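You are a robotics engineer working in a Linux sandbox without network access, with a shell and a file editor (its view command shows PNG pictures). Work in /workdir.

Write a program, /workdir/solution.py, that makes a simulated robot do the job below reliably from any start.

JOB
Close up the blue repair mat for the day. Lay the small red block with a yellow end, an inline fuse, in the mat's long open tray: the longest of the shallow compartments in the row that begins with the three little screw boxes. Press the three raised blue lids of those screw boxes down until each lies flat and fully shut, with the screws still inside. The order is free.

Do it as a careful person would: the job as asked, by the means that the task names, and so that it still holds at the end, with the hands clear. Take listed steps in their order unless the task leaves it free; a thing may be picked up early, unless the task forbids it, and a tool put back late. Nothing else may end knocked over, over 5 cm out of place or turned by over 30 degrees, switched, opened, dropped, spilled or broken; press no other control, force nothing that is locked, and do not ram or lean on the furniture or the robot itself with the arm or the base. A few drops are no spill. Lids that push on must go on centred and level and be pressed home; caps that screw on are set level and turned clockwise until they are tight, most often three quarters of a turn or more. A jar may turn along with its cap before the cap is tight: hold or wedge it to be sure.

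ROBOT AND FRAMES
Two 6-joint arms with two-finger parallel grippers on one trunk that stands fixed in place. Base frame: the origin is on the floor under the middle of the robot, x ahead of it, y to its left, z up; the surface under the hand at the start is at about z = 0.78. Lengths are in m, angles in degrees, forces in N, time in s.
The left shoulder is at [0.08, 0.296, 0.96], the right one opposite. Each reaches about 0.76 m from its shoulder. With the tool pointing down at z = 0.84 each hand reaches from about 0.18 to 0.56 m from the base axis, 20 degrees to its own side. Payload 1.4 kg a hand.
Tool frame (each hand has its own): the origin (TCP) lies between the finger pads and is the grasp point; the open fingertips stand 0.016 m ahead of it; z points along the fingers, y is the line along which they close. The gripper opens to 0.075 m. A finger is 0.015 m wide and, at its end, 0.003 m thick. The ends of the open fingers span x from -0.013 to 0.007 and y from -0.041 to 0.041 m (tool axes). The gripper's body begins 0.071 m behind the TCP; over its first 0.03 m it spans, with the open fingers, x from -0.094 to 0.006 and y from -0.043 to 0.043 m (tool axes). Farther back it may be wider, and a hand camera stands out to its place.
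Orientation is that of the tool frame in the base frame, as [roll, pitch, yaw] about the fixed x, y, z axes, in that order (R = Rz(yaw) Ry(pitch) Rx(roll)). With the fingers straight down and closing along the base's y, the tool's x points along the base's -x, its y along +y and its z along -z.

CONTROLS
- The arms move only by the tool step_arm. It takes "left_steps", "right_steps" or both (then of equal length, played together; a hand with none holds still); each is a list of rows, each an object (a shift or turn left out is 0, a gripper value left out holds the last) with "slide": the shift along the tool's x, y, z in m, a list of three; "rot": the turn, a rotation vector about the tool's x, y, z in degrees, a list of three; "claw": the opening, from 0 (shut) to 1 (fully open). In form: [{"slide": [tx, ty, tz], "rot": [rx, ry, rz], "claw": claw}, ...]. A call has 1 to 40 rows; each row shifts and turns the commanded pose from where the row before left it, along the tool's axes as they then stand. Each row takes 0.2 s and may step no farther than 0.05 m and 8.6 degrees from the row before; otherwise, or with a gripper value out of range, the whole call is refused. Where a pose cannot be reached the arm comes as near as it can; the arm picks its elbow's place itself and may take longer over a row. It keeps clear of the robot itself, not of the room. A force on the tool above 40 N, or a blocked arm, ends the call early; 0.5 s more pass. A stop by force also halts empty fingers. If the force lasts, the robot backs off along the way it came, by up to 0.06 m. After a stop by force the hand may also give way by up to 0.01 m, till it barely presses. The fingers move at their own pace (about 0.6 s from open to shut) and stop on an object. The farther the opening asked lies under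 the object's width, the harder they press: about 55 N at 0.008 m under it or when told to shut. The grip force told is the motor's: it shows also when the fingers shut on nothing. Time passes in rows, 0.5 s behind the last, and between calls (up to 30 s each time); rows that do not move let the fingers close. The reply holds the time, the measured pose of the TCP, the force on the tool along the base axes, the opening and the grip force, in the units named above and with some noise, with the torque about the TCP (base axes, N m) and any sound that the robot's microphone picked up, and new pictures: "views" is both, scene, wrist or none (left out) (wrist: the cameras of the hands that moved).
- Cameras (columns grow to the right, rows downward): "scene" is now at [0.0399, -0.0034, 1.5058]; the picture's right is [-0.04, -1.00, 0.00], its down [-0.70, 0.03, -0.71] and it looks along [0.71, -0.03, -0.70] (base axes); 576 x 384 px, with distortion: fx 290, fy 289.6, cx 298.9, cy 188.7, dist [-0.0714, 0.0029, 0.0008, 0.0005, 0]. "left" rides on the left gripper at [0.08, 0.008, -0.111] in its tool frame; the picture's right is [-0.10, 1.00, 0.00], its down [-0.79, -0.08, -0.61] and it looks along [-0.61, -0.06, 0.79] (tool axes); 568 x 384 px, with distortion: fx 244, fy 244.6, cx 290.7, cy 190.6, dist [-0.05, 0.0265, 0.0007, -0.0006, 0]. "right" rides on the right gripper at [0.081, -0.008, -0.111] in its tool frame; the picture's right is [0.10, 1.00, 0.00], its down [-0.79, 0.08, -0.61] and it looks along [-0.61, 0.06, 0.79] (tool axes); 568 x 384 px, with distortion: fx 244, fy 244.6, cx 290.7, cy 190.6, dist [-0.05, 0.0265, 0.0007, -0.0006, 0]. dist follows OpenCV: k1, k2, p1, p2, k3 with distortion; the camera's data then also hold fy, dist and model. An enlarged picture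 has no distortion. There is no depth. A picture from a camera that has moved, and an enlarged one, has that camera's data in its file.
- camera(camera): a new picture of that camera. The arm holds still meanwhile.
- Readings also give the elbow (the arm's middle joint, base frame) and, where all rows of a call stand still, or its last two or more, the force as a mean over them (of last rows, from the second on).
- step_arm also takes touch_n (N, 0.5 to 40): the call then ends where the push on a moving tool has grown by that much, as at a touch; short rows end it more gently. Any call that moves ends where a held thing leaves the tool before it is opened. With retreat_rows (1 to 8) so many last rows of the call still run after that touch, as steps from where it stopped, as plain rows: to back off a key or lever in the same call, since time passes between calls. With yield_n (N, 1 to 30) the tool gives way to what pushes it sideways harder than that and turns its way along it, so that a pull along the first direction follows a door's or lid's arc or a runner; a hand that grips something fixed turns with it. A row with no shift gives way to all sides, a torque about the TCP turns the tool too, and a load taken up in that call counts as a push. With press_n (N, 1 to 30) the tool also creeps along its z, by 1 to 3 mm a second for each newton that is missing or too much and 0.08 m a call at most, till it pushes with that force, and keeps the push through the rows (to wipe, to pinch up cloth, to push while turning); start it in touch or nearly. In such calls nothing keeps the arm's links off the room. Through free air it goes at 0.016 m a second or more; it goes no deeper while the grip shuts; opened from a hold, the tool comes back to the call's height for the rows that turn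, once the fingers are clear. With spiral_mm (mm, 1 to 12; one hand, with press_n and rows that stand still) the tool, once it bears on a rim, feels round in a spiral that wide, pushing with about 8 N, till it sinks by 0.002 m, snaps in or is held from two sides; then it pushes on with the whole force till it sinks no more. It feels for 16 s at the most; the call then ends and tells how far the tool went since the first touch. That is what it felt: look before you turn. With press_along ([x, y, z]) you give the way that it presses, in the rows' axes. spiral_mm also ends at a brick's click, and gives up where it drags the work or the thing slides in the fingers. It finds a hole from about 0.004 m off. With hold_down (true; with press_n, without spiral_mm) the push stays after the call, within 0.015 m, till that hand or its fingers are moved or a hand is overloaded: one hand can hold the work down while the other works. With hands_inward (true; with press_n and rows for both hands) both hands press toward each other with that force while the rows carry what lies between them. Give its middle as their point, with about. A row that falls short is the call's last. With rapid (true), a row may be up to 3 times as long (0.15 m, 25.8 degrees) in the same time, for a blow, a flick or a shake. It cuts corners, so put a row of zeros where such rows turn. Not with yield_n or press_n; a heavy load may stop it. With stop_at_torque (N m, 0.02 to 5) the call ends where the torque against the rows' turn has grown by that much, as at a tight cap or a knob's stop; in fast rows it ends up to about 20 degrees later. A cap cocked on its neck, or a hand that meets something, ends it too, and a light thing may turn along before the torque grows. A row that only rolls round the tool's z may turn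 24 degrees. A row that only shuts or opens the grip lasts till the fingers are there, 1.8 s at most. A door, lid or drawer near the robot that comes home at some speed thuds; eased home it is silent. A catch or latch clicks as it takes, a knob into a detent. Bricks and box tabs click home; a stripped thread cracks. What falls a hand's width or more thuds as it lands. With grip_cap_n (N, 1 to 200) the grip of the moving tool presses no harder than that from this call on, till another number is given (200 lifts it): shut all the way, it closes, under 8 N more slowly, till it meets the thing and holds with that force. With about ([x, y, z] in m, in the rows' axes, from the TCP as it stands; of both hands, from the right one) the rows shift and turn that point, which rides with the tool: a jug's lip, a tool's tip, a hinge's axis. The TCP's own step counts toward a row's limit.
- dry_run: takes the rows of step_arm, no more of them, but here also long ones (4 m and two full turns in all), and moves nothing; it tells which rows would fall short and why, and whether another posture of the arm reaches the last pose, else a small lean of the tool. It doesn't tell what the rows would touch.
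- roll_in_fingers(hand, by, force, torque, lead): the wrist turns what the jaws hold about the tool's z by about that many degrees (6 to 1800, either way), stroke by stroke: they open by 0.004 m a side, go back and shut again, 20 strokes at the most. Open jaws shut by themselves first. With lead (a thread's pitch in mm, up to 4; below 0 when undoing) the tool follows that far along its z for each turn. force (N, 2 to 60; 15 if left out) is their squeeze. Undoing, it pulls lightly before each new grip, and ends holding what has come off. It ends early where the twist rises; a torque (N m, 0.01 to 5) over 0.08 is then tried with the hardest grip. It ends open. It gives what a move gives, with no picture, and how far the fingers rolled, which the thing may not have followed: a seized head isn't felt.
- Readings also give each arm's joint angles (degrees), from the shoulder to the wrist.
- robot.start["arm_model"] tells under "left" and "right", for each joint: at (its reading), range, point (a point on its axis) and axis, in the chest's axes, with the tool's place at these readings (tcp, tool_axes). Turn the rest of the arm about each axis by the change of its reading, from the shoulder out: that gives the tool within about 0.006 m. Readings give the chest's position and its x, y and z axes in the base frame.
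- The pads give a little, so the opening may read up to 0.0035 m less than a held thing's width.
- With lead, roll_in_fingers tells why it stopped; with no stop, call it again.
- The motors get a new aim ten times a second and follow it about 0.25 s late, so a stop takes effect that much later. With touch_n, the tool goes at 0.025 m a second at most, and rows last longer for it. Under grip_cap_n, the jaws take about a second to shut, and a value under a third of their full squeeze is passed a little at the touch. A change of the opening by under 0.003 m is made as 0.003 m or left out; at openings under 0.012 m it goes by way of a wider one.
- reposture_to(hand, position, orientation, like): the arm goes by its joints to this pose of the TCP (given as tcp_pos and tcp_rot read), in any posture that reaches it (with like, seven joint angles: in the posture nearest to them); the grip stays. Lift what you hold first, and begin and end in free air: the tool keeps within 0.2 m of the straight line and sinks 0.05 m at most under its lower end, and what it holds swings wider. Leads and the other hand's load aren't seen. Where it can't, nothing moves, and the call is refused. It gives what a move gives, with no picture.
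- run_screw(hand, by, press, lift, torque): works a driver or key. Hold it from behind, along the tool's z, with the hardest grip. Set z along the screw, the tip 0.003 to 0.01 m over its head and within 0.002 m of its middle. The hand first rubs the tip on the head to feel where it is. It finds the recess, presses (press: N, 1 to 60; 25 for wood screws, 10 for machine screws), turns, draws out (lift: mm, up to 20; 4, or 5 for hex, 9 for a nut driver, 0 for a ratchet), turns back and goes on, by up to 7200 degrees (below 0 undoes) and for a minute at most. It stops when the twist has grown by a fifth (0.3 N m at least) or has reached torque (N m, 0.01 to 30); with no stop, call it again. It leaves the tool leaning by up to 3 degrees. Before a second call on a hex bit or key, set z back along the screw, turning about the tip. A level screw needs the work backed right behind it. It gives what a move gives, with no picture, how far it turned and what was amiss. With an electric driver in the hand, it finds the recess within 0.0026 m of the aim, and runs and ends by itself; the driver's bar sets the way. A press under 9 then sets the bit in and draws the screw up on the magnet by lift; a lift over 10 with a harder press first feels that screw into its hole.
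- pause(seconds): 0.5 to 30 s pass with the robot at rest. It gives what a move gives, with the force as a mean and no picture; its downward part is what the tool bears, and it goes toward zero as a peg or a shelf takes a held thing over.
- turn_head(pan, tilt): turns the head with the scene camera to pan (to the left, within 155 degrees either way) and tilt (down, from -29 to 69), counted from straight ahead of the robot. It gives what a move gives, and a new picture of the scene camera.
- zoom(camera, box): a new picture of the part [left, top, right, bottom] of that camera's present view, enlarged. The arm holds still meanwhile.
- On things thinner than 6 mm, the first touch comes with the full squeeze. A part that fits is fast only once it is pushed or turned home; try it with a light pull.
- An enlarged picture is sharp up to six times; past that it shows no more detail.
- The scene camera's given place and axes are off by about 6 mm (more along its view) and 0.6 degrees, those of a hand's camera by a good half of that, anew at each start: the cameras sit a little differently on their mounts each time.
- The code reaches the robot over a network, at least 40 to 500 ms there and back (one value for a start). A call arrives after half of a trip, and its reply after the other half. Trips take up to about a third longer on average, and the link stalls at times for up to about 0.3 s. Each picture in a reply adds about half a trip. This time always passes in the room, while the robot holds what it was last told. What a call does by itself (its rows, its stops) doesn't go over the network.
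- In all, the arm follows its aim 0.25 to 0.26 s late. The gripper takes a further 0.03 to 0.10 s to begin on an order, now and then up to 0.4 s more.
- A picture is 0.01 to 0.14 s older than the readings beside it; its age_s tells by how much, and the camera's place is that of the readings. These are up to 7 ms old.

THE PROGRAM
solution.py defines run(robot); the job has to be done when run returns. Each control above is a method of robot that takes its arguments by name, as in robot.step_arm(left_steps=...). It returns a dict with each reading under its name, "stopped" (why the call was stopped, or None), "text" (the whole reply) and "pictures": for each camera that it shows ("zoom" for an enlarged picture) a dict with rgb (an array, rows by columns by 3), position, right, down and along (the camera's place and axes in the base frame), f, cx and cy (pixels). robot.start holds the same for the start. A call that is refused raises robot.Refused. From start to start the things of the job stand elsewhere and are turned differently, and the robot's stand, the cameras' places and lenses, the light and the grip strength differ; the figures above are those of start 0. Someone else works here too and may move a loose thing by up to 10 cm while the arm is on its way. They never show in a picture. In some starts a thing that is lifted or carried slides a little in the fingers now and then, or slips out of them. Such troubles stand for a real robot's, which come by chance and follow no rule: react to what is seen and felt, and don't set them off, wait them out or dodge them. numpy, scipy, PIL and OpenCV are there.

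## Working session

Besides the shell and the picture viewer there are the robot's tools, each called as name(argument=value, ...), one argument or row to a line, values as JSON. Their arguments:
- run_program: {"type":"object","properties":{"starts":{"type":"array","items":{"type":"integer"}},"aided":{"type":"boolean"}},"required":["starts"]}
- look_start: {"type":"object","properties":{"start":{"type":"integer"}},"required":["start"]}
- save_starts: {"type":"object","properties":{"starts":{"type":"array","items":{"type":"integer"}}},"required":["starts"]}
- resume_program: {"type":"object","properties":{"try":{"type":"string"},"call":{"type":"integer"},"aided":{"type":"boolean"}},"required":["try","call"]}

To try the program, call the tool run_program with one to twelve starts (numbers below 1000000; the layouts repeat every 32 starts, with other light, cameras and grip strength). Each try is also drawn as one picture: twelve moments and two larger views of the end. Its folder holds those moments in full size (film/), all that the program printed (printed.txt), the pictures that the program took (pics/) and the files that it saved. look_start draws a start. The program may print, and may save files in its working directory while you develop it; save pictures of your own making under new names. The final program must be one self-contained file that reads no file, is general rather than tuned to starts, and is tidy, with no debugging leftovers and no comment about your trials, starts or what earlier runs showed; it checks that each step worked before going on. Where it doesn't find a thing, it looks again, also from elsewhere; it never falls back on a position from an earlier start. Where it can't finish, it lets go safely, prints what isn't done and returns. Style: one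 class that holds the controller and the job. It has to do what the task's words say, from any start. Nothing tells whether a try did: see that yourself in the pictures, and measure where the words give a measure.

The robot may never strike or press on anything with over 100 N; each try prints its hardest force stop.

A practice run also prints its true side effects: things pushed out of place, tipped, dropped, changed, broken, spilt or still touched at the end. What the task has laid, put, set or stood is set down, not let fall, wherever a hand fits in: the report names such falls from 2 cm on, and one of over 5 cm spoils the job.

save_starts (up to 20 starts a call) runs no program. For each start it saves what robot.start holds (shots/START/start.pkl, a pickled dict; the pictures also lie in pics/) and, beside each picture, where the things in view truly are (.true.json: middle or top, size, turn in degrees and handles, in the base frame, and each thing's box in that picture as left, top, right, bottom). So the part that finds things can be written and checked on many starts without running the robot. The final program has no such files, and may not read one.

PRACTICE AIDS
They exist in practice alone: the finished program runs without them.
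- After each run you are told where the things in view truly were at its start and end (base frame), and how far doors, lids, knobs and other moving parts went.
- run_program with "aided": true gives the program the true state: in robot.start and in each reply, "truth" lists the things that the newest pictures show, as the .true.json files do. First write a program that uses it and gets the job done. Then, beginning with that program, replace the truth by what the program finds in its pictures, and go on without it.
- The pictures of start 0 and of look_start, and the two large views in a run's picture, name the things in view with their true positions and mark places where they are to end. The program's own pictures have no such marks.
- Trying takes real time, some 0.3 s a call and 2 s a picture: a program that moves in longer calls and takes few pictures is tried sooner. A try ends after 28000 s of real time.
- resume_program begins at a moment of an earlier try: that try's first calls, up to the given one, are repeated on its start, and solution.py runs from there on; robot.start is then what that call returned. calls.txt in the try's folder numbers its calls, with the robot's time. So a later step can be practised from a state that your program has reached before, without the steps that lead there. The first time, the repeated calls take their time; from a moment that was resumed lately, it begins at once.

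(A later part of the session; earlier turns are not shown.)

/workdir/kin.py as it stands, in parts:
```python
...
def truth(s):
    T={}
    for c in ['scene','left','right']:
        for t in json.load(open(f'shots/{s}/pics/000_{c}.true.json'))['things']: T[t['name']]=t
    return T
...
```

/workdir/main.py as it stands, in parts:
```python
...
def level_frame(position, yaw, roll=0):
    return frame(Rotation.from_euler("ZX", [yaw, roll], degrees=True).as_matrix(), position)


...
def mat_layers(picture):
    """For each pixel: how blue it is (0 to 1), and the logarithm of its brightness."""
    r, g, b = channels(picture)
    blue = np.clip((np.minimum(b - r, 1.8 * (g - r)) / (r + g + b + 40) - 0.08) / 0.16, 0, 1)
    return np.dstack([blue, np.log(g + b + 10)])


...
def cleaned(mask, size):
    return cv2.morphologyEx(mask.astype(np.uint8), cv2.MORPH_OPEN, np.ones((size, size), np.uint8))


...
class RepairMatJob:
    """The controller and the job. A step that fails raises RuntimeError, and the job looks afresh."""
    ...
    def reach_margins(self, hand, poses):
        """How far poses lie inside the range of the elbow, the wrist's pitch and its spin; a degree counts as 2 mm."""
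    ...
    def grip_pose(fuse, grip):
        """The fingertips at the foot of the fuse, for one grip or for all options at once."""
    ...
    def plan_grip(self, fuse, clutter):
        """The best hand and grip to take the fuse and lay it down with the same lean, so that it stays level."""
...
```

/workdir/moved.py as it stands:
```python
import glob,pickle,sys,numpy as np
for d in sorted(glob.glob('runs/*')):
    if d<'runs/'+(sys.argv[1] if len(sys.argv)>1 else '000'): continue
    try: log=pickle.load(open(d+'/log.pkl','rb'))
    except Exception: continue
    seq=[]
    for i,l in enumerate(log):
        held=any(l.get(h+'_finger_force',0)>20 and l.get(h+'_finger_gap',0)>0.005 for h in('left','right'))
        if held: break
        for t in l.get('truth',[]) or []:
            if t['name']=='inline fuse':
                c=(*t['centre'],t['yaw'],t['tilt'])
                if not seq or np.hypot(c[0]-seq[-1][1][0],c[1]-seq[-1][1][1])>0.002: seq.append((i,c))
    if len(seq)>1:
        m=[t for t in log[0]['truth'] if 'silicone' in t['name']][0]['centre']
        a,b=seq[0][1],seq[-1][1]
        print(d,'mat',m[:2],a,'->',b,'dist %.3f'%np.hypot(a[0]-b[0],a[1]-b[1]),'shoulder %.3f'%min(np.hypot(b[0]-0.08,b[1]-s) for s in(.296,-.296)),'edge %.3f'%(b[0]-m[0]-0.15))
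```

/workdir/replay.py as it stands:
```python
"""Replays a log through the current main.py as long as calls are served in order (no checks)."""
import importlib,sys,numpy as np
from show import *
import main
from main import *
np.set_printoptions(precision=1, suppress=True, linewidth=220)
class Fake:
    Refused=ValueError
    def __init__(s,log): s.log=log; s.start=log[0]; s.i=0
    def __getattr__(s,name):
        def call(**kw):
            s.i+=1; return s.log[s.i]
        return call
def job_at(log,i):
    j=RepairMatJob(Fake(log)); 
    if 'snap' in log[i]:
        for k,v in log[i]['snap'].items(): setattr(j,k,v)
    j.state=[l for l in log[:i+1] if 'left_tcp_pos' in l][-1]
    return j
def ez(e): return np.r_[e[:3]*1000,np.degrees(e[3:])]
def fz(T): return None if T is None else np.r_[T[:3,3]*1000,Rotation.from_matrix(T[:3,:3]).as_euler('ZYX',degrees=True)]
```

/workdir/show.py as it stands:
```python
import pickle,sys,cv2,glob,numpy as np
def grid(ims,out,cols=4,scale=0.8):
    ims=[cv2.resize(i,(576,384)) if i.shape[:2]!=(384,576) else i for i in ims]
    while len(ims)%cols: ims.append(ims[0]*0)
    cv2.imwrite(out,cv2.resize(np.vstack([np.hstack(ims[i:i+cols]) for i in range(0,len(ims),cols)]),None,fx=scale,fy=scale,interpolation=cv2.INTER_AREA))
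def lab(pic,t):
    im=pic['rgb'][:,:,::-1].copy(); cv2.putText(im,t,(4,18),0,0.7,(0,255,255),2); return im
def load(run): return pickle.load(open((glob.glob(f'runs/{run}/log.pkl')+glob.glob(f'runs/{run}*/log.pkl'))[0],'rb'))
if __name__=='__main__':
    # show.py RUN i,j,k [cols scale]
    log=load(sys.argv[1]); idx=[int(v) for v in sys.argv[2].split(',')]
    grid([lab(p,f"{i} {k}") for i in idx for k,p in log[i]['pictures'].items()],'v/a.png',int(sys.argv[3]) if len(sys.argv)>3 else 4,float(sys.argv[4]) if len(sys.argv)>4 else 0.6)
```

```bash
cd /workdir && python3 moved.py 012; grep -v '^\[[0-9]*\]    move l' runs/012_start9/dbg.txt | sed -n 14,75p | cut -c1-230
```

```text
runs/012_start9 mat [0.385, -0.05] (0.582, -0.275, 0.786, 76.0, 0) -> (0.635, -0.335, 0.786, 80.0, 0) dist 0.080 shoulder 0.556 edge 0.100
[65] lids [(0.0, 0.29), (0.0, 0.3), (0.0, 0.3)] {0, 1, 2}
[66] fuse scene [ 578.  -265.   786.5   77.2   -0.    -0. ] [] in mat [ 196.5 -224.9] ([0.582, -0.275, 0.786], 76.0, 0)
[67]    move r t 77.3 at [ 399.7 -113.7  882.2    0.5    0.4    0.5] err [-0.5 -2.1  3.2] F [-7.2, -4.9, -1.3] gap 0.075 elb 76.2  
[68] calib right [-8.1  1.3  4.3]
[70] locate right True [-5.3 -1.4  2.8 -1.   4.7 -0.4]
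[70] plan {'turn': 180.0, 'skew': 0.0, 'pitch': -2.0, 'roll': 0.0, 'by_ends': 0.0, 'size': 0.02, 'along': -0.004, 'gap': 0.046, 'cost': 0.028, 'hand': 'right', 'lay_yaw': -89.547}
[71]    move r t 80.7 at [ 398.8 -113.4  870.9    0.2   -1.5   -0.8] err [-1.4 -1.9 -8.1] F [7.7, 3.2, 0.4] gap 0.075 elb 80.4  
[73] locate right True [-5.2 -2.1  1.3 -1.2  5.8 -0.5]
[74]    move r t 86.2 at [ 481.2 -135.8  860.1 -102.1   -2.2    0.3] err [0.7 5.1 1.1] F [-1.9, 0.3, -0.8] gap 0.046 elb 88.2  
[76] locate right True [-5.5  4.  -4.8 -0.5  4.3  0.3]
[77]    move r t 90.4 at [ 578.7 -269.2  848.9 -103.1   -2.1    0.9] err [ 1.6 -0.4  7.7] F [-11.3, 1.0, -2.2] gap 0.046 elb 49.4  
[80] fuse hand [ 580.2 -275.1  787.    76.9   -0.5    0.7]  ([0.582, -0.275, 0.786], 76.0, 0)
[81]    move r t 93.9 at [ 578.1 -278.1  822.6 -103.2   -2.2    0.1] err [-1.3  0.8  4.9] F [-1.8, 0.6, 1.8] gap 0.046 elb 51.9  
[84]    move r t 97.1 at [ 575.9 -278.5  875.3 -103.2   -2.2    0. ] err [-2.1 -0.2 -4.7] F [-9.7, 1.0, -1.5] gap 0.046 elb 41.1  
[85]    move r t 100.9 at [ 282.5 -464.4  968.9   -0.2   -0.9   -0.2] err [ 2.5 -4.4 -1.1] F [3.2, -2.2, 2.0] gap 0.046 elb 93.5  
[87] mat True [379.7 -41.7 789.    0.5   0.    0. ] [0.385, -0.05, 0.784]
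[88] lids [(0.0, 0.29), (0.0, 0.29), (0.0, 0.3)] {0, 1, 2}
[89] fuse scene [ 631.  -324.5  786.4   81.2   -0.4   -0.3] [] in mat [ 249.  -284.7] ([0.635, -0.335, 0.786], 80.0, 0)
[89] plan {'turn': 270.0, 'skew': 0.0, 'pitch': 26.0, 'roll': 0.0, 'by_ends': 1.0, 'size': 0.053, 'along': 0.0, 'gap': 0.075, 'cost': 3.174, 'hand': 'right', 'lay_yaw': 0.454}
[90]    move r t 106.3 at [ 396.5 -106.   883.5    0.9    0.5    0.8] err [-3.7  5.5  4.5] F [-7.7, -4.7, -1.6] gap 0.075 elb 80.5  
[92] locate right True [-5.1 -2.6  1.4 -1.   5.4 -0.3]
[93]    move r t 110.1 at [ 478.  -141.7  851.8   -7.9   24.7   -1.1] err [-2.5 -0.8 -7.2] F [2.7, 1.2, -0.5] gap 0.075 elb 99.3  
[95] locate right True [-11.5  -1.6  -1.5  -0.7   7.9   0.4]
[96]    move r t 115.1 at [ 634.  -327.2  855.9   -9.6   27.7    0.2] err [ 0.9 -2.4 12.7] F [-8.8, 1.2, -0.7] gap 0.075 elb 61.4  
[99] fuse hand [ 626.8 -340.3  799.    81.9    1.9   -0.5]  ([0.635, -0.335, 0.786], 80.0, 0)
[100]    move r t 118.5 at [ 628.7 -340.   833.2   -8.2   25.7    0.1] err [-0.3  0.5  1.5] F [-7.1, 0.1, 0.5] gap 0.075 elb 62.5  
[103] fuse hand [ 627.3 -340.   797.5   80.9    3.     0.1]  ([0.635, -0.335, 0.786], 80.0, 0)
[104]    move r t 121.6 at [ 630.4 -340.9  817.9   -8.5   26.1    0. ] err [ 0.9 -0.5  1.8] F [6.0, -0.3, 2.3] gap 0.075 elb 64.3  
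[107] fuse hand [ 628.3 -339.4  797.2   80.4    3.6    1. ]  ([0.635, -0.335, 0.786], 80.0, 0)
[108]    move r t 124.8 at [ 630.9 -340.3  813.6   -9.7   26.3    0.2] err [ 0.4 -0.6  2.3] F [-7.9, 0.6, 3.2] gap 0.075 elb 64.8  
[109]    move r t 126.0 at [ 631.4 -340.2  812.8   -9.8   26.4    0.1] err [ 1.  -0.4  5.2] F [-3.6, 0.1, 3.5] gap 0.075 elb 64.8  
[110]    move r t 127.2 at [ 631.7 -340.   812.4   -9.8   26.4    0.1] err [ 1.3 -0.2  5.6] F [-2.3, 0.0, 5.5] gap 0.075 elb 64.8  
[111]    move r t 128.4 at [ 631.5 -340.6  811.4   -9.7   26.4   -0.4] err [ 1.  -0.9  5. ] F [-5.5, 0.1, 6.1] gap 0.075 elb 64.7  
[111] touch_down 17.4
[112]    move r t 130.0 at [ 629.  -340.1  850.9   -9.6   24.6   -0.5] err [ -2.5   0.5 -29.1] F [-5.3, 1.4, -1.6] gap 0.075 elb 56.4  
[113]    move r t 131.0 at [ 628.7 -340.   867.6   -9.6   24.7   -0.6] err [ -2.8   0.6 -12.4] F [2.6, -0.9, -2.3] gap 0.075 elb 53.8  
[114]    move r t 131.8 at [ 632.9 -340.8  885.7   -9.8   27.1   -0.1] err [ 1.4 -0.3  5.7] F [-2.3, 0.0, -1.4] gap 0.075 elb 54.5  
[115]    move r t 134.7 at [ 282.3 -462.3  971.5    0.1    1.     0.1] err [ 2.3 -2.3  1.5] F [2.7, -1.2, 1.0] gap 0.075 elb 97.9  
[117] mat True [379.7 -41.7 789.    0.5   0.    0. ] [0.385, -0.05, 0.784]
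[118] lids [(0.0, 0.29), (0.0, 0.29), (0.0, 0.3)] {0, 1, 2}
[119] fuse scene [ 631.2 -324.5  786.4   81.5   -0.4   -0.3] [] in mat [ 249.2 -284.8] ([0.635, -0.335, 0.786], 80.0, 0)
[119] plan {'turn': 180.0, 'skew': -16.0, 'pitch': -6.0, 'roll': 8.0, 'by_ends': 0.0, 'size': 0.02, 'along': -0.004, 'gap': 0.055, 'cost': 2.694, 'hand': 'right', 'lay_yaw': -89.531}
[120]    move r t 140.1 at [ 398.  -108.5  882.6    0.3    0.2    0.5] err [-2.3  3.1  3.6] F [-6.4, -4.9, -1.5] gap 0.075 elb 83.0  
[122] locate right True [-5.  -2.9  0.5 -1.1  5.9 -0.2]
[613]    move r t 587.9 at [ 483.7 -170.1  874.  -106.2   -7.4    6.8] err [-2.6 -0.5 -6. ] F [0.6, -0.1, -2.4] gap 0.055 elb 101.6  
[614]    move r t 592.1 at [ 282.6 -458.   973.8   -0.     0.6    0.2] err [2.6 2.  3.8] F [-0.4, 1.0, -0.9] gap 0.055 elb 97.4  
[616] mat True [379.7 -41.8 789.    0.5   0.    0. ] [0.385, -0.05, 0.784]
[617] lids [(0.0, 0.29), (0.0, 0.3), (0.0, 0.29)] {0, 1, 2}
[618] fuse scene [ 631.2 -324.5  786.5   81.7   -0.5   -0.2] [] in mat [ 249.2 -284.8] ([0.635, -0.335, 0.786], 80.0, 0)
[618] plan {'turn': 180.0, 'skew': -16.0, 'pitch': -8.0, 'roll': 8.0, 'by_ends': 0.0, 'size': 0.02, 'along': -0.004, 'gap': 0.055, 'cost': 2.888, 'hand': 'right', 'lay_yaw': -89.526}
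[619]    move r t 597.4 at [ 397.9 -114.   881.1    0.7    0.4    0.2] err [-2.3 -2.4  2.1] F [-8.5, -4.1, -1.3] gap 0.075 elb 83.6  
[621] locate right True [-5.5 -2.6  0.8 -1.1  5.5 -0.3]
[1112]    move r t 1044.1 at [ 482.4 -168.3  874.8 -106.7   -8.9    6.6] err [-2.6 -0.6 -5.2] F [4.2, 0.2, -0.9] gap 0.055 elb 102.2  
[1113]    move r t 1048.3 at [ 283.6 -461.2  971.3    0.2    0.8    0.4] err [ 3.6 -1.2  1.3] F [4.9, -2.8, 1.5] gap 0.055 elb 97.2  
[1115] mat True [379.7 -41.7 789.    0.5   0.    0. ] [0.385, -0.05, 0.784]
[1116] lids [(0.0, 0.29), (0.0, 0.29), (0.0, 0.3)] {0, 1, 2}
[1117] fuse scene [ 631.2 -324.5  786.5   81.7   -0.5   -0.1] [] in mat [ 249.2 -284.8] ([0.635, -0.335, 0.786], 80.0, 0)
[1117] plan {'turn': 270.0, 'skew': 0.0, 'pitch': 24.0, 'roll': 0.0, 'by_ends': 1.0, 'size': 0.053, 'along': 0.0, 'gap': 0.075, 'cost': 3.0, 'hand': 'right', 'lay_yaw': 0.469}
[1118]    move r t 1053.8 at [ 399.1 -110.7  883.     0.8    0.4    0.1] err [-1.1  0.9  4. ] F [-6.2, -3.3, -1.5] gap 0.075 elb 81.7  
[1120] locate right True [-4.7 -2.2  1.5 -1.1  5.9 -0.3]
[1121]    move r t 1057.3 at [ 477.2 -140.4  850.5   -7.8   22.9   -0.7] err [-3.2  0.5 -8.5] F [5.7, 2.9, -0.6] gap 0.075 elb 98.5  
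[1123] locate right True [-11.8  -0.7  -1.4  -1.2   7.7   0. ]
```

```bash
cd /workdir && awk '/DROPPED 0.083/{f=1} f' runs/012_start5/dbg.txt | head -90 | cut -c1-210
```

```text
[154] DROPPED 0.083 -0.1 90 ([0.425, -0.148, 0.794], 90.0, 31)
[155]    move r t 168.7 at [ 412.5 -153.3  880.5   90.6    0.6   -0.8] err [0.4 0.1 0.5] F [-1.6, -1.6, -1.9] gap 0.0599 elb 83.2  
[156]    move r t 172.1 at [ 281.2 -457.8  971.     0.4    1.     0.3] err [1.2 2.2 1. ] F [-2.1, 2.1, -1.9] gap 0.0599 elb 96.6  
[158] mat True [327.3 -54.6 789.   -0.2   0.    0. ] [0.335, -0.05, 0.784]
[159] lids [(0.0, 0.29), (0.0, 0.26), (0.0, 0.26)] {0, 1, 2}
[160] fuse scene [ 417.  -153.5  792.9   87.1    1.2   89.8] [] in mat [ 90.1 -98.6] ([0.425, -0.148, 0.794], 90.0, 31)
[160] plan {'turn': 0.0, 'skew': 0.0, 'pitch': 0.0, 'roll': 0.0, 'by_ends': 0.0, 'size': 0.013, 'along': -0.004, 'gap': 0.039, 'cost': 0.0, 'hand': 'right', 'lay_yaw': 89.798}
[161]    move r t 177.1 at [ 348.7 -126.   882.5   -0.4    0.2    0.6] err [ 1.6 -1.4  3.5] F [-6.7, -4.5, -1.6] gap 0.0749 elb 89.9  
[163] locate right True [ -9.2 -12.7   1.6   0.4   3.8  -1.3]
[164]    move r t 182.1 at [ 428.  -153.3  861.2   86.8   -0.3   -0.1] err [1.1 1.6 2.2] F [-0.5, 1.1, 2.4] gap 0.0389 elb 82.8  
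[166] locate right True [-11.9 -14.4  -2.    0.6   2.5  -1.4]
[167]    move r t 184.6 at [ 416.4 -158.2  843.2   87.2   -0.2    0.1] err [-0.4 -0.7 -0.7] F [3.3, 3.1, 0.4] gap 0.0389 elb 86.0  
[171]    move r t 187.6 at [ 414.1 -161.2  871.1   87.2   -0.7    1. ] err [-2.2 -2.8 -8.9] F [1.8, 1.2, -1.9] gap 0.0389 elb 81.7  
[172]    move r t 188.4 at [ 416.8 -158.8  879.7   87.3   -0.5    0.4] err [ 0.5 -0.5 -0.3] F [-3.1, -2.1, -2.1] gap 0.0389 elb 80.2  
[173]    move r t 191.6 at [ 279.2 -460.1  969.2    0.2    1.     0.4] err [-0.8 -0.1 -0.8] F [1.4, -0.2, 0.3] gap 0.0389 elb 97.0  
[175] mat True [327.3 -54.6 789.   -0.2   0.    0. ] [0.335, -0.05, 0.784]
[176] lids [(0.0, 0.29), (0.0, 0.27), (0.0, 0.26)] {0, 1, 2}
[177] fuse scene [ 424.8 -124.   789.4   92.1   -0.6    0.1] [] in mat [ 97.7 -69.1] ([0.432, -0.118, 0.789], 92.0, 0)
[179] mat True [327.4 -54.6 789.   -0.2   0.    0. ] [0.335, -0.05, 0.784]
[180] lids [(0.0, 0.29), (0.0, 0.27), (0.0, 0.26)] {0, 1, 2}
[181] fuse scene [ 425.  -124.1  789.4   92.1   -0.7    0.1] [] in mat [ 97.8 -69.2] ([0.432, -0.118, 0.789], 92.0, 0)
[181] plan {'turn': 0.0, 'skew': 0.0, 'pitch': 0.0, 'roll': 0.0, 'by_ends': 0.0, 'size': 0.02, 'along': -0.004, 'gap': 0.046, 'cost': 0.0, 'hand': 'right', 'lay_yaw': 89.806}
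[182]    move r t 198.6 at [ 349.9 -123.1  884.5   -0.4    0.4    0.8] err [2.7 1.6 5.5] F [-6.9, -5.0, -1.5] gap 0.0749 elb 89.3  
[184] locate right True [ -8.3 -12.8   2.1   0.3   4.1  -1.4]
[185]    move r t 203.8 at [ 428.5 -127.5  862.1   91.6   -0.1   -0.1] err [1.3 0.6 3.1] F [2.9, 1.8, 0.6] gap 0.0459 elb 79.9  
[187] locate right True [-10.6 -16.7  -2.2   0.4   2.6  -1.5]
[188]    move r t 206.4 at [ 423.7 -130.8  842.1   91.9   -0.3    0.1] err [-1.4 -2.8 -1.8] F [-2.4, -1.4, 2.4] gap 0.0459 elb 80.0  
[191] fuse hand [ 422.5 -119.7  783.5   91.1    1.7   -0.4]  ([0.432, -0.118, 0.789], 92.0, 0)
[192]    move r t 209.6 at [ 425.1 -121.9  817.    91.7    0.4   -0.2] err [2.5 1.7 3.1] F [0.4, -1.0, 1.3] gap 0.0459 elb 81.6  
[195] fuse hand [ 421.9 -119.4  784.6   90.9    2.8   -0.7]  ([0.432, -0.118, 0.789], 92.0, 0)
[196]    move r t 212.5 at [ 421.4 -123.3  800.8   91.1    0.3   -0.2] err [-0.6  0.1 -0.3] F [1.1, -0.1, 2.0] gap 0.0459 elb 84.4  
[199] fuse hand [ 422.1 -120.4  786.3   91.4    3.8   -1.1]  ([0.432, -0.118, 0.789], 92.0, 0)
[200]    move r t 215.5 at [ 421.2 -124.8  793.8   91.    -0.2    0.2] err [-1.1 -0.4 -0.9] F [-2.9, -1.9, 1.5] gap 0.0459 elb 84.4  
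[201]    move r t 216.7 at [ 422.8 -123.5  787.7   91.2    0.    -0.1] err [ 0.5  0.9 -0.1] F [0.1, 0.5, 1.9] gap 0.0459 elb 84.8  
[202]    move r t 217.9 at [ 422.9 -124.   783.2   91.4    0.1   -0.2] err [0.6 0.4 1.5] F [-1.8, 0.3, 2.7] gap 0.0459 elb 85.3  
[203]    move r t 218.8 at [ 423.2 -124.2  783.1   91.3    0.1   -0.2] err [0.9 0.2 4.4] F [3.3, 2.2, 4.2] gap 0.0458 elb 85.4  
[204]    move r t 219.8 at [ 422.7 -124.3  782.4   91.5   -0.2   -0.3] err [0.5 0.1 3.7] F [-1.7, -0.3, 7.3] gap 0.0458 elb 85.4  
[204] touch_down 1.7
[205] gap 0 0.0244 50.6 ([0.432, -0.118, 0.79], 90.0, 0)
[206]    move r t 226.8 at [ 418.1 -125.6  785.5   90.6   -0.4    0.6] err [ -2.   -0.8 -25.2] F [-4.1, -1.2, -4.8] gap 0.0244 elb 85.3  
[207]    move r t 227.8 at [ 419.8 -129.3  799.8   91.4   -1.9    1. ] err [ -0.3  -4.5 -10.9] F [7.4, 5.4, -8.2] gap 0.0245 elb 82.7  
[208]    move r t 228.6 at [ 422.8 -128.7  812.3   91.1   -1.2   -0.1] err [ 2.7 -3.9  1.6] F [2.4, 2.7, -7.7] gap 0.0245 elb 82.7  
[209]    move r t 233.2 at [415.9 -66.2 828.5 -30.  -10.3  -2.1] err [-56.4  18.9   7.5] F [-9.1, 1.8, -3.2] gap 0.0292 elb 54.2  
[210]    move r t 235.4 at [441.8 -90.4 810.6 -41.6  -4.1  -4.2] err [-30.5  -5.3  -0.4] F [-15.8, 1.4, -5.1] gap 0.0316 elb 58.6  
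[211] gap 0.06 0.0597 0.2 ([0.435, -0.113, 0.796], -6.0, 163)
[212]    move r t 237.9 at [ 518.1 -113.1  868.6  -60.2    4.4    5. ] err [3.7 2.3 7.6] F [-0.3, -1.1, -1.6] gap 0.0597 elb 48.7  
[212] DROPPED 0.145 -0.03 135 ([0.435, -0.113, 0.796], -6.0, 163)
[213]    move r t 238.7 at [ 518.9 -113.1  884.2  -60.2    4.5    5.5] err [ 0.8 -0.1  4.2] F [-3.8, -2.0, -2.2] gap 0.0597 elb 45.6  
[214]    move r t 241.9 at [ 280.4 -457.8  973.6   -0.6    0.5   -0.3] err [0.4 2.2 3.6] F [0.3, 0.6, 0.1] gap 0.0597 elb 96.3  
[216] mat False [327.4 -54.6 789.   -0.2   0.    0. ] [0.536, -0.003, 0.79]
[218] mat False [327.4 -54.6 789.   -0.2   0.    0. ] [0.536, -0.003, 0.79]
[220] mat False [327.4 -54.6 789.   -0.2   0.    0. ] [0.536, -0.003, 0.79]
[222] mat False [327.4 -54.6 789.   -0.2   0.    0. ] [0.536, -0.003, 0.79]
[224] mat False [327.4 -54.6 789.   -0.2   0.    0. ] [0.536, -0.003, 0.79]
[226] mat False [327.4 -54.6 789.   -0.2   0.    0. ] [0.536, -0.003, 0.79]
[228] mat False [327.4 -54.6 789.   -0.2   0.    0. ] [0.536, -0.003, 0.79]
[230] mat False [327.4 -54.6 789.   -0.2   0.    0. ] [0.536, -0.003, 0.79]
[232] mat False [327.4 -54.6 789.   -0.2   0.    0. ] [0.536, -0.003, 0.79]
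[234] mat False [327.4 -54.6 789.   -0.2   0.    0. ] [0.536, -0.003, 0.79]
[236] mat False [327.4 -54.6 789.   -0.2   0.    0. ] [0.536, -0.003, 0.79]
[238] mat False [327.4 -54.6 789.   -0.2   0.    0. ] [0.536, -0.003, 0.79]
[240] mat False [327.4 -54.6 789.   -0.2   0.    0. ] [0.536, -0.003, 0.79]
[242] mat False [327.4 -54.6 789.   -0.2   0.    0. ] [0.536, -0.003, 0.79]
[244] mat False [327.4 -54.6 789.   -0.2   0.    0. ] [0.536, -0.003, 0.79]
[246] mat False [327.4 -54.6 789.   -0.2   0.    0. ] [0.536, -0.003, 0.79]
[248] mat False [327.4 -54.6 789.   -0.2   0.    0. ] [0.536, -0.003, 0.79]
[250] mat False [327.4 -54.6 789.   -0.2   0.    0. ] [0.536, -0.003, 0.79]
[252] mat False [327.4 -54.6 789.   -0.2   0.    0. ] [0.536, -0.003, 0.79]
[254] mat False [327.4 -54.6 789.   -0.2   0.    0. ] [0.536, -0.003, 0.79]
[256] mat False [327.4 -54.6 789.   -0.2   0.    0. ] [0.536, -0.003, 0.79]
[258] mat False [327.4 -54.6 789.   -0.2   0.    0. ] [0.536, -0.003, 0.79]
[260] mat False [327.4 -54.6 789.   -0.2   0.    0. ] [0.536, -0.003, 0.79]
[262] mat False [327.4 -54.6 789.   -0.2   0.    0. ] [0.536, -0.003, 0.79]
[264] mat False [327.4 -54.6 789.   -0.2   0.    0. ] [0.536, -0.003, 0.79]
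[266] mat False [327.4 -54.6 789.   -0.2   0.    0. ] [0.536, -0.003, 0.79]
[268] mat False [327.4 -54.6 789.   -0.2   0.    0. ] [0.536, -0.003, 0.79]
[270] mat False [327.4 -54.6 789.   -0.2   0.    0. ] [0.536, -0.003, 0.79]
[272] mat False [327.4 -54.6 789.   -0.2   0.    0. ] [0.536, -0.003, 0.79]
[274] mat False [327.4 -54.6 789.   -0.2   0.    0. ] [0.536, -0.003, 0.79]
[276] mat False [327.4 -54.6 789.   -0.2   0.    0. ] [0.536, -0.003, 0.79]
[278] mat False [327.4 -54.6 789.   -0.2   0.    0. ] [0.536, -0.003, 0.79]
[280] mat False [327.4 -54.6 789.   -0.2   0.    0. ] [0.536, -0.003, 0.79]
[282] mat False [327.4 -54.6 789.   -0.2   0.    0. ] [0.536, -0.003, 0.79]
[284] mat False [327.4 -54.6 789.   -0.2   0.    0. ] [0.536, -0.003, 0.79]
[286] mat False [327.4 -54.6 789.   -0.2   0.    0. ] [0.536, -0.003, 0.79]
[288] mat False [327.4 -54.6 789.   -0.2   0.    0. ] [0.536, -0.003, 0.79]
[290] mat False [327.4 -54.6 789.   -0.2   0.    0. ] [0.536, -0.003, 0.79]
[292] mat False [327.4 -54.6 789.   -0.2   0.    0. ] [0.536, -0.003, 0.79]
[294] mat False [327.4 -54.6 789.   -0.2   0.    0. ] [0.536, -0.003, 0.79]
[296] mat False [327.4 -54.6 789.   -0.2   0.    0. ] [0.536, -0.003, 0.79]
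```

```bash
cd /workdir && python3 - <<'E'
from show import *
log=load('012_start9')
for i in (123,124,125,126,127): print(i,log[i]['text'].split('time:')[0][:420],log[i]['right_joint angles'])
a=[lab(log[89]['pictures']['zoom'],'9:89'),lab(log[106]['pictures']['right'],'9:106')]
log=load('012_start7')
k=[i for i,l in enumerate(log) if 'follow_fuse' in l['tag'] and l['call']=='zoom'][-2:]
print(k)
for i in k: a+=[lab(log[i]['pictures']['zoom'],f'7:{i}')]
k=[i for i,l in enumerate(log) if 'find_fuse' in l['tag']][-1]
a+=[lab(log[k]['pictures']['zoom'],f'7:{k}')]
log=load('012_start5')
a+=[lab(log[160]['pictures']['zoom'],'5:160')]
log=load('011_start91')
a+=[lab(log[140]['pictures']['zoom'],'91:140'),lab(log[88]['pictures']['zoom'],'91:88')]
grid(a,'v/a.png',4,0.7)
E
grep -n -B12 -A3 'DROPPED 0.117' runs/012_start7/dbg.txt | grep -v ' move ' | cut -c1-200;  awk '/DROPPED 0.16 /{f=1} f' runs/012_start7/dbg.txt | sed -n 1,75p | grep -v -e ' mat ' -e lids -e locate | cut -c1-170
```

```text
123  [16.1, 25.4, 0.0, 101.6, 39.5, 89.5, 117.6]
124  [16.0, 25.4, 0.0, 101.6, 39.5, 89.6, 117.5]
125  [15.8, 25.3, 0.0, 101.8, 39.1, 89.5, 117.5]
126  [15.6, 25.3, 0.0, 101.8, 39.1, 89.5, 117.5]
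127  [15.4, 25.3, 0.0, 101.8, 39.1, 89.5, 117.5]
[372, 388]
223-[266] touch_down 3.6
224-[267] gap 0 0.0192 49.5 ([0.447, -0.186, 0.79], -92.0, 0)
229-[272] gap 0.06 0.0598 0.1 ([0.451, -0.075, 0.789], -100.0, 0)
231:[273] DROPPED 0.117 0.03 80 ([0.451, -0.075, 0.789], -100.0, 0)
234-[277] mat True [343.5 -95.4 789.   -0.1   0.    0. ] [0.335, -0.1, 0.784]
[154] DROPPED 0.16 -0.12 0 ([0.493, -0.224, 0.793], 6.0, 19)
[155]    move r t 192.5 at [ 481.2 -220.1  883.7   -0.3    0.8    0.1] err [-4.7 -1.7  3.7] F [4.0, 1.0, -0.2] gap 0.0595 elb 41.9  
[156]    move r t 195.2 at [ 277.7 -457.5  969.1   -0.3   -0.1    0.3] err [-2.3  2.5 -0.9] F [2.9, -1.4, -1.6] gap 0.0595 elb 92.1  
[160] plan {'turn': 0.0, 'skew': -8.0, 'pitch': 20.0, 'roll': 0.0, 'by_ends': 0.0, 'size': 0.02, 'along': -0.004, 'gap': 0.05, 'cost': 0.979, 'hand': 'right', 'lay_yaw': 
[161]    move r t 201.3 at [ 358.9 -171.3  884.8    0.3    0.2   -0.6] err [-4.5 -5.9  5.8] F [-5.3, -2.7, 0.3] gap 0.0745 elb 90.0  
[164]    move r t 204.9 at [ 444.7 -189.4  855.    -3.6   19.2    0.5] err [ 1.4  6.1 -4. ] F [7.2, 2.9, 0.5] gap 0.0508 elb 97.0  
[167]    move r t 208.5 at [ 501.3 -225.4  847.8   -3.4   20.5   -0.3] err [-2.1 -3.1  5.1] F [-9.5, -0.5, -1.0] gap 0.0508 elb 86.3  
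[170] fuse hand [ 502.4 -216.4  790.6    6.1   21.7    1.5]  ([0.493, -0.224, 0.793], 6.0, 19)
[171]    move r t 212.4 at [ 504.6 -219.3  826.5   -2.1   20.6   -0.3] err [ 4.2 -2.4  3.7] F [-4.8, -0.5, 2.2] gap 0.0508 elb 87.3  
[174] fuse hand [ 501.7 -214.4  791.2    6.4   21.9    1.4]  ([0.493, -0.224, 0.793], 6.0, 19)
[175]    move r t 216.0 at [ 499.4 -214.9  808.    -1.6   19.8    0.2] err [-0.3 -0.1 -1.5] F [-2.5, -1.8, 1.5] gap 0.0508 elb 89.7  
[178] fuse hand [ 501.8 -214.1  790.8    6.5   22.5    1.8]  ([0.493, -0.224, 0.793], 6.0, 19)
[179]    move r t 219.6 at [ 500.7 -214.   804.    -1.6   20.     0.2] err [0.8 0.6 2. ] F [0.1, -0.5, 2.0] gap 0.0508 elb 89.7  
[180]    move r t 220.9 at [ 499.7 -213.8  798.    -1.4   20.2   -0. ] err [-0.2  0.7  0. ] F [0.4, -1.4, 2.5] gap 0.0508 elb 90.9  
[181]    move r t 222.2 at [ 499.7 -213.5  791.9   -1.4   20.1   -0. ] err [-0.2  1.  -0.1] F [-0.4, -0.2, 1.4] gap 0.0508 elb 91.3  
[182]    move r t 223.7 at [ 499.8 -215.1  785.6   -1.5   20.2    0.1] err [-0.1 -0.6 -0.3] F [-7.2, -1.5, 3.8] gap 0.0508 elb 91.8  
[182] touch_down -1.5
[183] gap 0 0.0192 50.3 ([0.493, -0.224, 0.793], -2.0, 18)
[184]    move r t 226.7 at [ 493.6 -216.5  803.1   -1.2   18.5   -0.3] err [ -6.4  -1.8 -14. ] F [1.3, 1.1, -3.1] gap 0.0192 elb 90.0  
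[185]    move r t 227.8 at [ 499.8 -214.5  816.9   -1.1   20.    -0. ] err [-0.2  0.2 -0.2] F [4.5, 0.7, -2.0] gap 0.0192 elb 88.8  
[186]    move r t 231.2 at [ 458.7 -184.6  830.2  -90.5   19.8    1.3] err [3.4 0.  9.3] F [-6.2, -4.4, -0.3] gap 0.0192 elb 80.5  
[188]    truth ([0.453, -0.193, 0.831], -90.0, 20)
[189]    move r t 234.5 at [ 456.4 -185.   815.3  -90.4   20.1    0.3] err [ 1.  -0.4  1.4] F [-5.3, -2.7, -0.3] gap 0.0192 elb 79.4  
[191]    truth ([0.449, -0.191, 0.818], -91.0, 19)
[192]    move r t 237.9 at [ 456.1 -184.8  809.2  -90.1   20.2   -0.1] err [ 0.8 -0.2  0.9] F [-1.7, -1.4, 1.0] gap 0.0192 elb 79.2  
[193]    move r t 239.2 at [ 456.6 -183.6  804.7  -90.2   19.7    0.2] err [1.3 1.  1.4] F [0.3, -0.5, 1.3] gap 0.0192 elb 80.2  
[194]    move r t 240.5 at [ 453.6 -184.1  796.4  -89.9   19.9   -0.3] err [-1.8  0.5 -2.3] F [-7.7, -4.0, 0.3] gap 0.0192 elb 81.0  
[195]    move r t 241.8 at [ 456.9 -183.2  792.6  -90.2   19.7    0.3] err [1.6 1.4 2.2] F [-0.5, 0.2, 1.6] gap 0.0192 elb 81.0  
[196]    move r t 243.2 at [ 457.  -183.9  791.5  -90.    19.8    0.3] err [1.7 0.7 4.9] F [-0.2, 0.8, 5.0] gap 0.0192 elb 81.2  
[197]    move r t 244.5 at [ 457.  -184.   791.2  -89.9   20.3    0.5] err [1.7 0.6 5.7] F [1.7, 1.3, 7.7] gap 0.0192 elb 81.4  
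[197] touch_down 10.2
[198] gap 0.0322 0.0322 0.1 ([0.448, -0.186, 0.789], -90.0, 0)
[199]    move r t 247.3 at [ 449.2 -186.6  797.4  -89.4   20.7   -1.5] err [ -6.2  -2.  -19.1] F [0.8, 0.7, -1.8] gap 0.0322 elb 80.8  
[200]    move r t 248.4 at [ 455.2 -184.8  816.9  -89.7   20.4   -0.7] err [-0.2 -0.2  0.3] F [-1.1, -1.5, -1.9] gap 0.0322 elb 77.9  
[201]    move r t 250.2 at [ 455.2 -185.3  880.2  -89.6   20.4   -0.6] err [ 0.  -0.4  0.2] F [0.0, -0.1, -2.6] gap 0.0322 elb 68.9  
[202]    move r t 254.1 at [ 278.5 -457.5  972.4   -0.4    1.4    0.2] err [-1.5  2.5  2.4] F [-2.0, 2.9, -2.7] gap 0.0322 elb 93.5  
[210] plan {'turn': 180.0, 'skew': 0.0, 'pitch': 0.0, 'roll': 0.0, 'by_ends': 0.0, 'size': 0.02, 'along': -0.004, 'gap': 0.046, 'cost': 0.0, 'hand': 'right', 'lay_yaw': 8
[211]    move r t 262.4 at [ 357.9 -168.6  880.2    0.4   -0.6   -0.4] err [-5.5 -3.1  1.2] F [-6.2, -2.9, -0.7] gap 0.0745 elb 91.6  
[214]    move r t 267.9 at [ 444.8 -175.7  860.2   88.6    0.4   -0.1] err [1.5 2.7 1.2] F [0.6, 0.4, 0.7] gap 0.0458 elb 76.3  
[217]    move r t 271.0 at [ 452.4 -176.1  843.7   89.1    0.3    0.4] err [-2.7  2.3 -0.2] F [-5.8, -1.8, -0.1] gap 0.0458 elb 73.3  
[220] fuse hand [ 453.7 -178.1  783.7  -91.8    0.2   -0.4]  ([0.446, -0.186, 0.789], -91.0, 0)
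[221]    move r t 274.8 at [ 459.2 -174.1  817.1   88.8    0.3   -0.8] err [5.4 0.  2.9] F [3.4, 1.8, 0.8] gap 0.0458 elb 75.7  
[224] fuse hand [ 452.8 -177.8  783.   -92.1   -0.3    0.3]  ([0.446, -0.186, 0.789], -91.0, 0)
[225]    move r t 278.4 at [ 454.3 -175.   799.9   87.7   -0.2   -0.3] err [ 1.3 -1.2  0.4] F [0.4, -0.4, 1.1] gap 0.0458 elb 78.0  
[228] fuse hand [ 452.3 -176.   783.8  -91.7   -0.8    0.8]  ([0.446, -0.186, 0.789], -91.0, 0)
[229]    move r t 282.0 at [ 453.4 -174.   794.4   87.7   -0.1    0.1] err [ 1.  -2.   0.5] F [-0.8, -0.8, 1.6] gap 0.0458 elb 78.0  
[230]    move r t 283.3 at [ 451.8 -171.7  788.9   88.1    0.    -0.2] err [-0.5  0.3  0.5] F [0.0, -1.4, 1.8] gap 0.0458 elb 79.4  
[231]    move r t 284.6 at [ 451.8 -171.7  787.8   88.3   -0.2   -0.1] err [-0.6  0.3  4.9] F [-7.3, -4.3, 3.9] gap 0.0458 elb 79.2  
[232]    move r t 285.9 at [ 452.1 -171.9  787.8   88.3   -0.2   -0.1] err [-0.3  0.1  6. ] F [-3.7, -1.7, 6.4] gap 0.0458 elb 79.2  
[232] touch_down 9.5
[233]    move r t 288.0 at [ 449.2 -174.4  855.4   88.5   -0.9    1.8] err [ -2.9  -2.5 -24.6] F [-0.8, -1.1, -1.7] gap 0.0458 elb 69.5  
[234]    move r t 289.1 at [ 452.9 -171.7  880.6   88.4    0.3   -0.1] err [0.8 0.2 0.6] F [-2.7, -1.9, -1.8] gap 0.0458 elb 67.1  
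[235]    move r t 292.4 at [ 279.8 -457.3  970.7    0.3    0.6    0.4] err [-0.2  2.7  0.7] F [-3.1, 2.2, -3.4] gap 0.0458 elb 91.7  
[243] plan {'turn': 180.0, 'skew': 0.0, 'pitch': 0.0, 'roll': 0.0, 'by_ends': 0.0, 'size': 0.02, 'along': -0.004, 'gap': 0.046, 'cost': 0.0, 'hand': 'right', 'lay_yaw': 8
```

View /workdir/v/a.png

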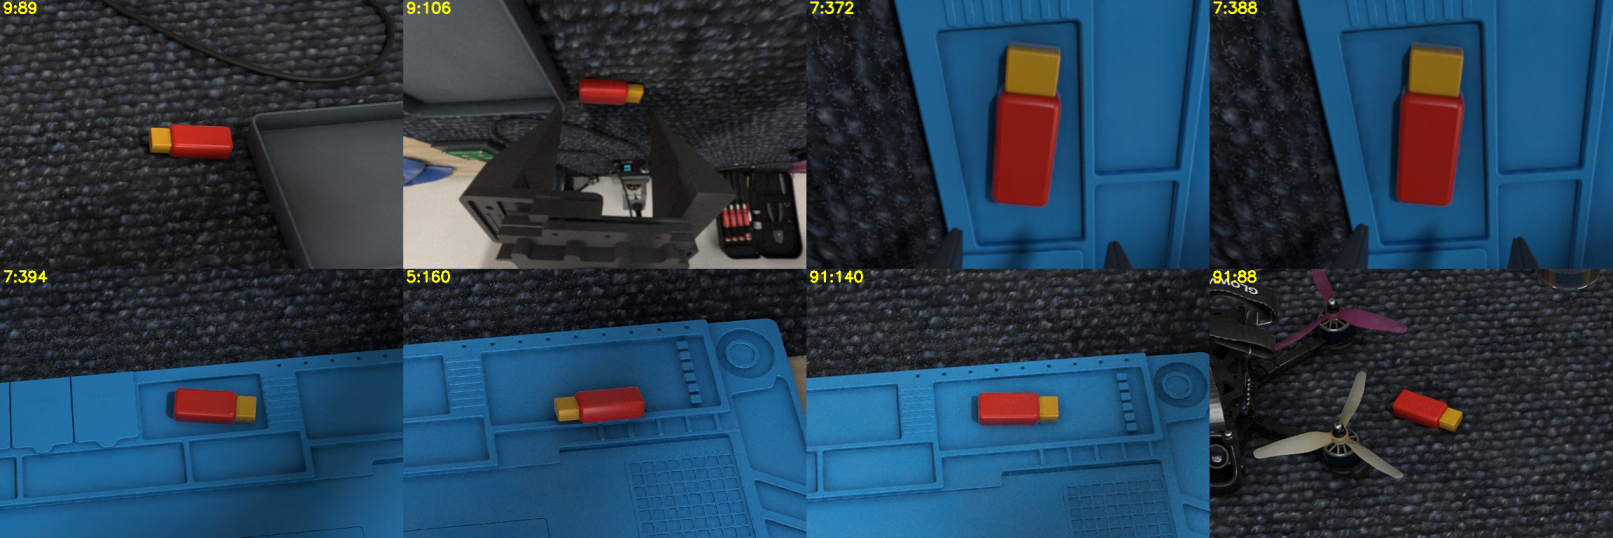

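```bash
cd /workdir && nproc && grep -m3 -A0 'fuse scene' <(awk '/DROPPED 0.117/{f=1} f' runs/012_start7/dbg.txt) | cut -c1-150; cat > mc.py <<'E'
import pickle,types,time,sys
from main import *
from kin import truth
from multiprocessing import Pool
np.set_printoptions(precision=1,suppress=True,linewidth=200)
def one(s):
    rng=np.random.default_rng(s)
    st=pickle.load(open(f'shots/{s}/start.pkl','rb')); T=truth(s); f=T['inline fuse']; m=np.array(T['silicone repair mat']['centre'][:2])
    j=RepairMatJob(types.SimpleNamespace(start=st)); j.mat=level_frame([*m,0.789],0)
    out=[]
    while len(out)<10:
        a=rng.uniform(0,6.283); p=np.array(f['centre'][:2])+rng.uniform(.05,.1)*np.array([np.cos(a),np.sin(a)]); q=p-m
        if np.hypot(max(q[0]-0.15,0),max(abs(q[1])-0.225,0))<0.035: continue
        if np.hypot(*(q-[0.319,0.059]))<0.07 or (q[1]>0.03 and q[0]>0.32): continue
        if np.hypot(max(abs(q[0]-0.192)-0.068,0),max(abs(q[1]+0.4)-0.075,0))<0.035: continue
        F=level_frame([*p,0.7865],f['yaw']+rng.uniform(-15,15))
        d=min(np.hypot(p[0]-.08,p[1]-y) for y in(.296,-.296))
        try:
            pl=j.plan_grip(F,{}); g=j.grip_pose(F,pl); out.append((s,*p,d,pl['cost'],j.reach_margins(pl['hand'],g[None]).min()))
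        except RuntimeError: out.append((s,*p,d,99,-1))
    return out
if __name__=='__main__':
    R=np.array(sum(Pool(4).map(one,range(32)),[]))
    print('fail',(R[:,4]==99).mean(),'margin<0',(R[:,5]<0).mean(),'cost>10',(R[:,4]>10).mean())
    print(np.percentile(R[:,3],[50,80,90,95,98,100])*1000)
    for r in R[R[:,5]<0]: print(int(r[0]),r[1:4]*1000,r[4],round(r[5]*1000,1))
E
time python3 mc.py
```

```text
2
[279] fuse scene [ 457.6  -70.9  792.8 -100.6    0.3   90. ] [] in mat [114.1  24.7] ([0.451, -0.075, 0.789], -100.0, 0)
--
[296] fuse scene [ 457.6  -71.   792.9 -100.5    0.3   90. ] [] in mat [114.1  24.6] ([0.451, -0.075, 0.789], -100.0, 0)
--
[312] fuse scene [ 457.6  -70.9  792.8 -100.6    0.3   90. ] [] in mat [114.1  24.6] ([0.451, -0.075, 0.789], -100.0, 0)
fail 0.00625 margin<0 0.00625 cost>10 0.059375
[549.4 593.9 613.5 639.3 652.9 683.1]
26 [709.2 -47.1 676.6] 99.0 -1000.0
27 [705.1 -20.7 683.1] 99.0 -1000.0
real	1m46.309s
user	3m24.488s
sys	0m4.394s
```

```bash
cd /workdir && cat > q3.py <<'E'
from replay import *
import glob
ims=[]
for run,n in (('012_start9',2),('011_start91',2),('010_start61',2),('010_start62',2),('009_start51',2),('011_start90',1),('011_start89',1),('011_start83',1),('011_start86',1),('011_start92',1),('008_start8',1),('009_start41',1)):
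    log=load(run); k=[i for i,l in enumerate(log) if 'find_fuse' in l['tag']][n]
    p=log[k]['pictures']['zoom']
    light=cv2.GaussianBlur(np.log(p['rgb'].max(2)+10.0).astype(np.float32),(0,0),1.5)
    tone=cv2.blur(light,(15,15))
    grain=cv2.blur(np.abs(light-cv2.GaussianBlur(light,(0,0),4)),(15,15))
    smooth=grain<0.4*np.percentile(grain,70)
    l2=cv2.medianBlur(p['rgb'].max(2),7); bright=l2>1.8*np.median(l2)+10
    im=p['rgb'][:,:,::-1].copy(); im=np.clip(im*1.5,0,255).astype(np.uint8)
    other=(mat_layers(p)[...,0]<0.3)&(bright|smooth)
    _, labels, stats, _ = cv2.connectedComponentsWithStats(cleaned(other, 3))
    m=(labels > 0) & (stats[labels, 4] > 150)
    im[m]=im[m]//2+np.array([0,110,0],np.uint8)
    cv2.putText(im,run+' %.3f'%np.percentile(grain,70),(4,18),0,0.7,(0,255,255),2); ims.append(im)
grid(ims,'v/a.png',4,0.7)
E
python3 q3.py; python3 - <<'E'
import glob,pickle,numpy as np
v=[]
for d in sorted(glob.glob('/workdir/runs/0[01][0129]_*')):
    log=pickle.load(open(d+'/log.pkl','rb'))
    for l in log:
        for h in('left','right'):
            if l['call']=='step_arm' and l[h+'_finger_force']>20 and l[h+'_finger_gap']>0.005: v.append((l[h+'_force'][2],l[h+'_finger_gap']*1000))
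v=np.array(v); print(np.sort(v[:,0])[:14],np.unique(v[:,1].round(1)))
from show import load
print(load('012_start9')[125]['text'][-500:])
E
```

```text
[-8.2 -7.7 -5.1 -4.8 -4.3 -4.  -3.8 -3.6 -3.5 -3.4 -3.4 -3.3 -3.2 -3.2] [18.7 18.9 19.  19.1 19.2 19.3 19.4 19.5 19.6 19.8 19.9 24.4 24.5 29.2
 31.6 51.9 52.  52.1 52.2 52.3 52.4 52.6]
0.01]
right_finger_gap: 0.055
right_finger_force: 0.0
right_joint angles: [15.8, 25.3, 0.0, 101.8, 39.1, 89.5, 117.5]
right_elbow: [0.1879, -0.264, 1.199]
right hand out of reach, approached as far as the arm can: row 1 (row 1: joint 6 at its end (1 is at the shoulder); short by 0.003 m and 4.0 degrees)
right joints allow a turn about the tool's z of: [0.0, -240.0]
chest position: [-0.0002, -0.0, 0.9598]
chest axes: [[1.0, 0.0, 0.0], [0.0, 1.0, 0.0], [0.0, 0.0, 1.0]]
head pan, tilt: [-6.1, 56.0]
```

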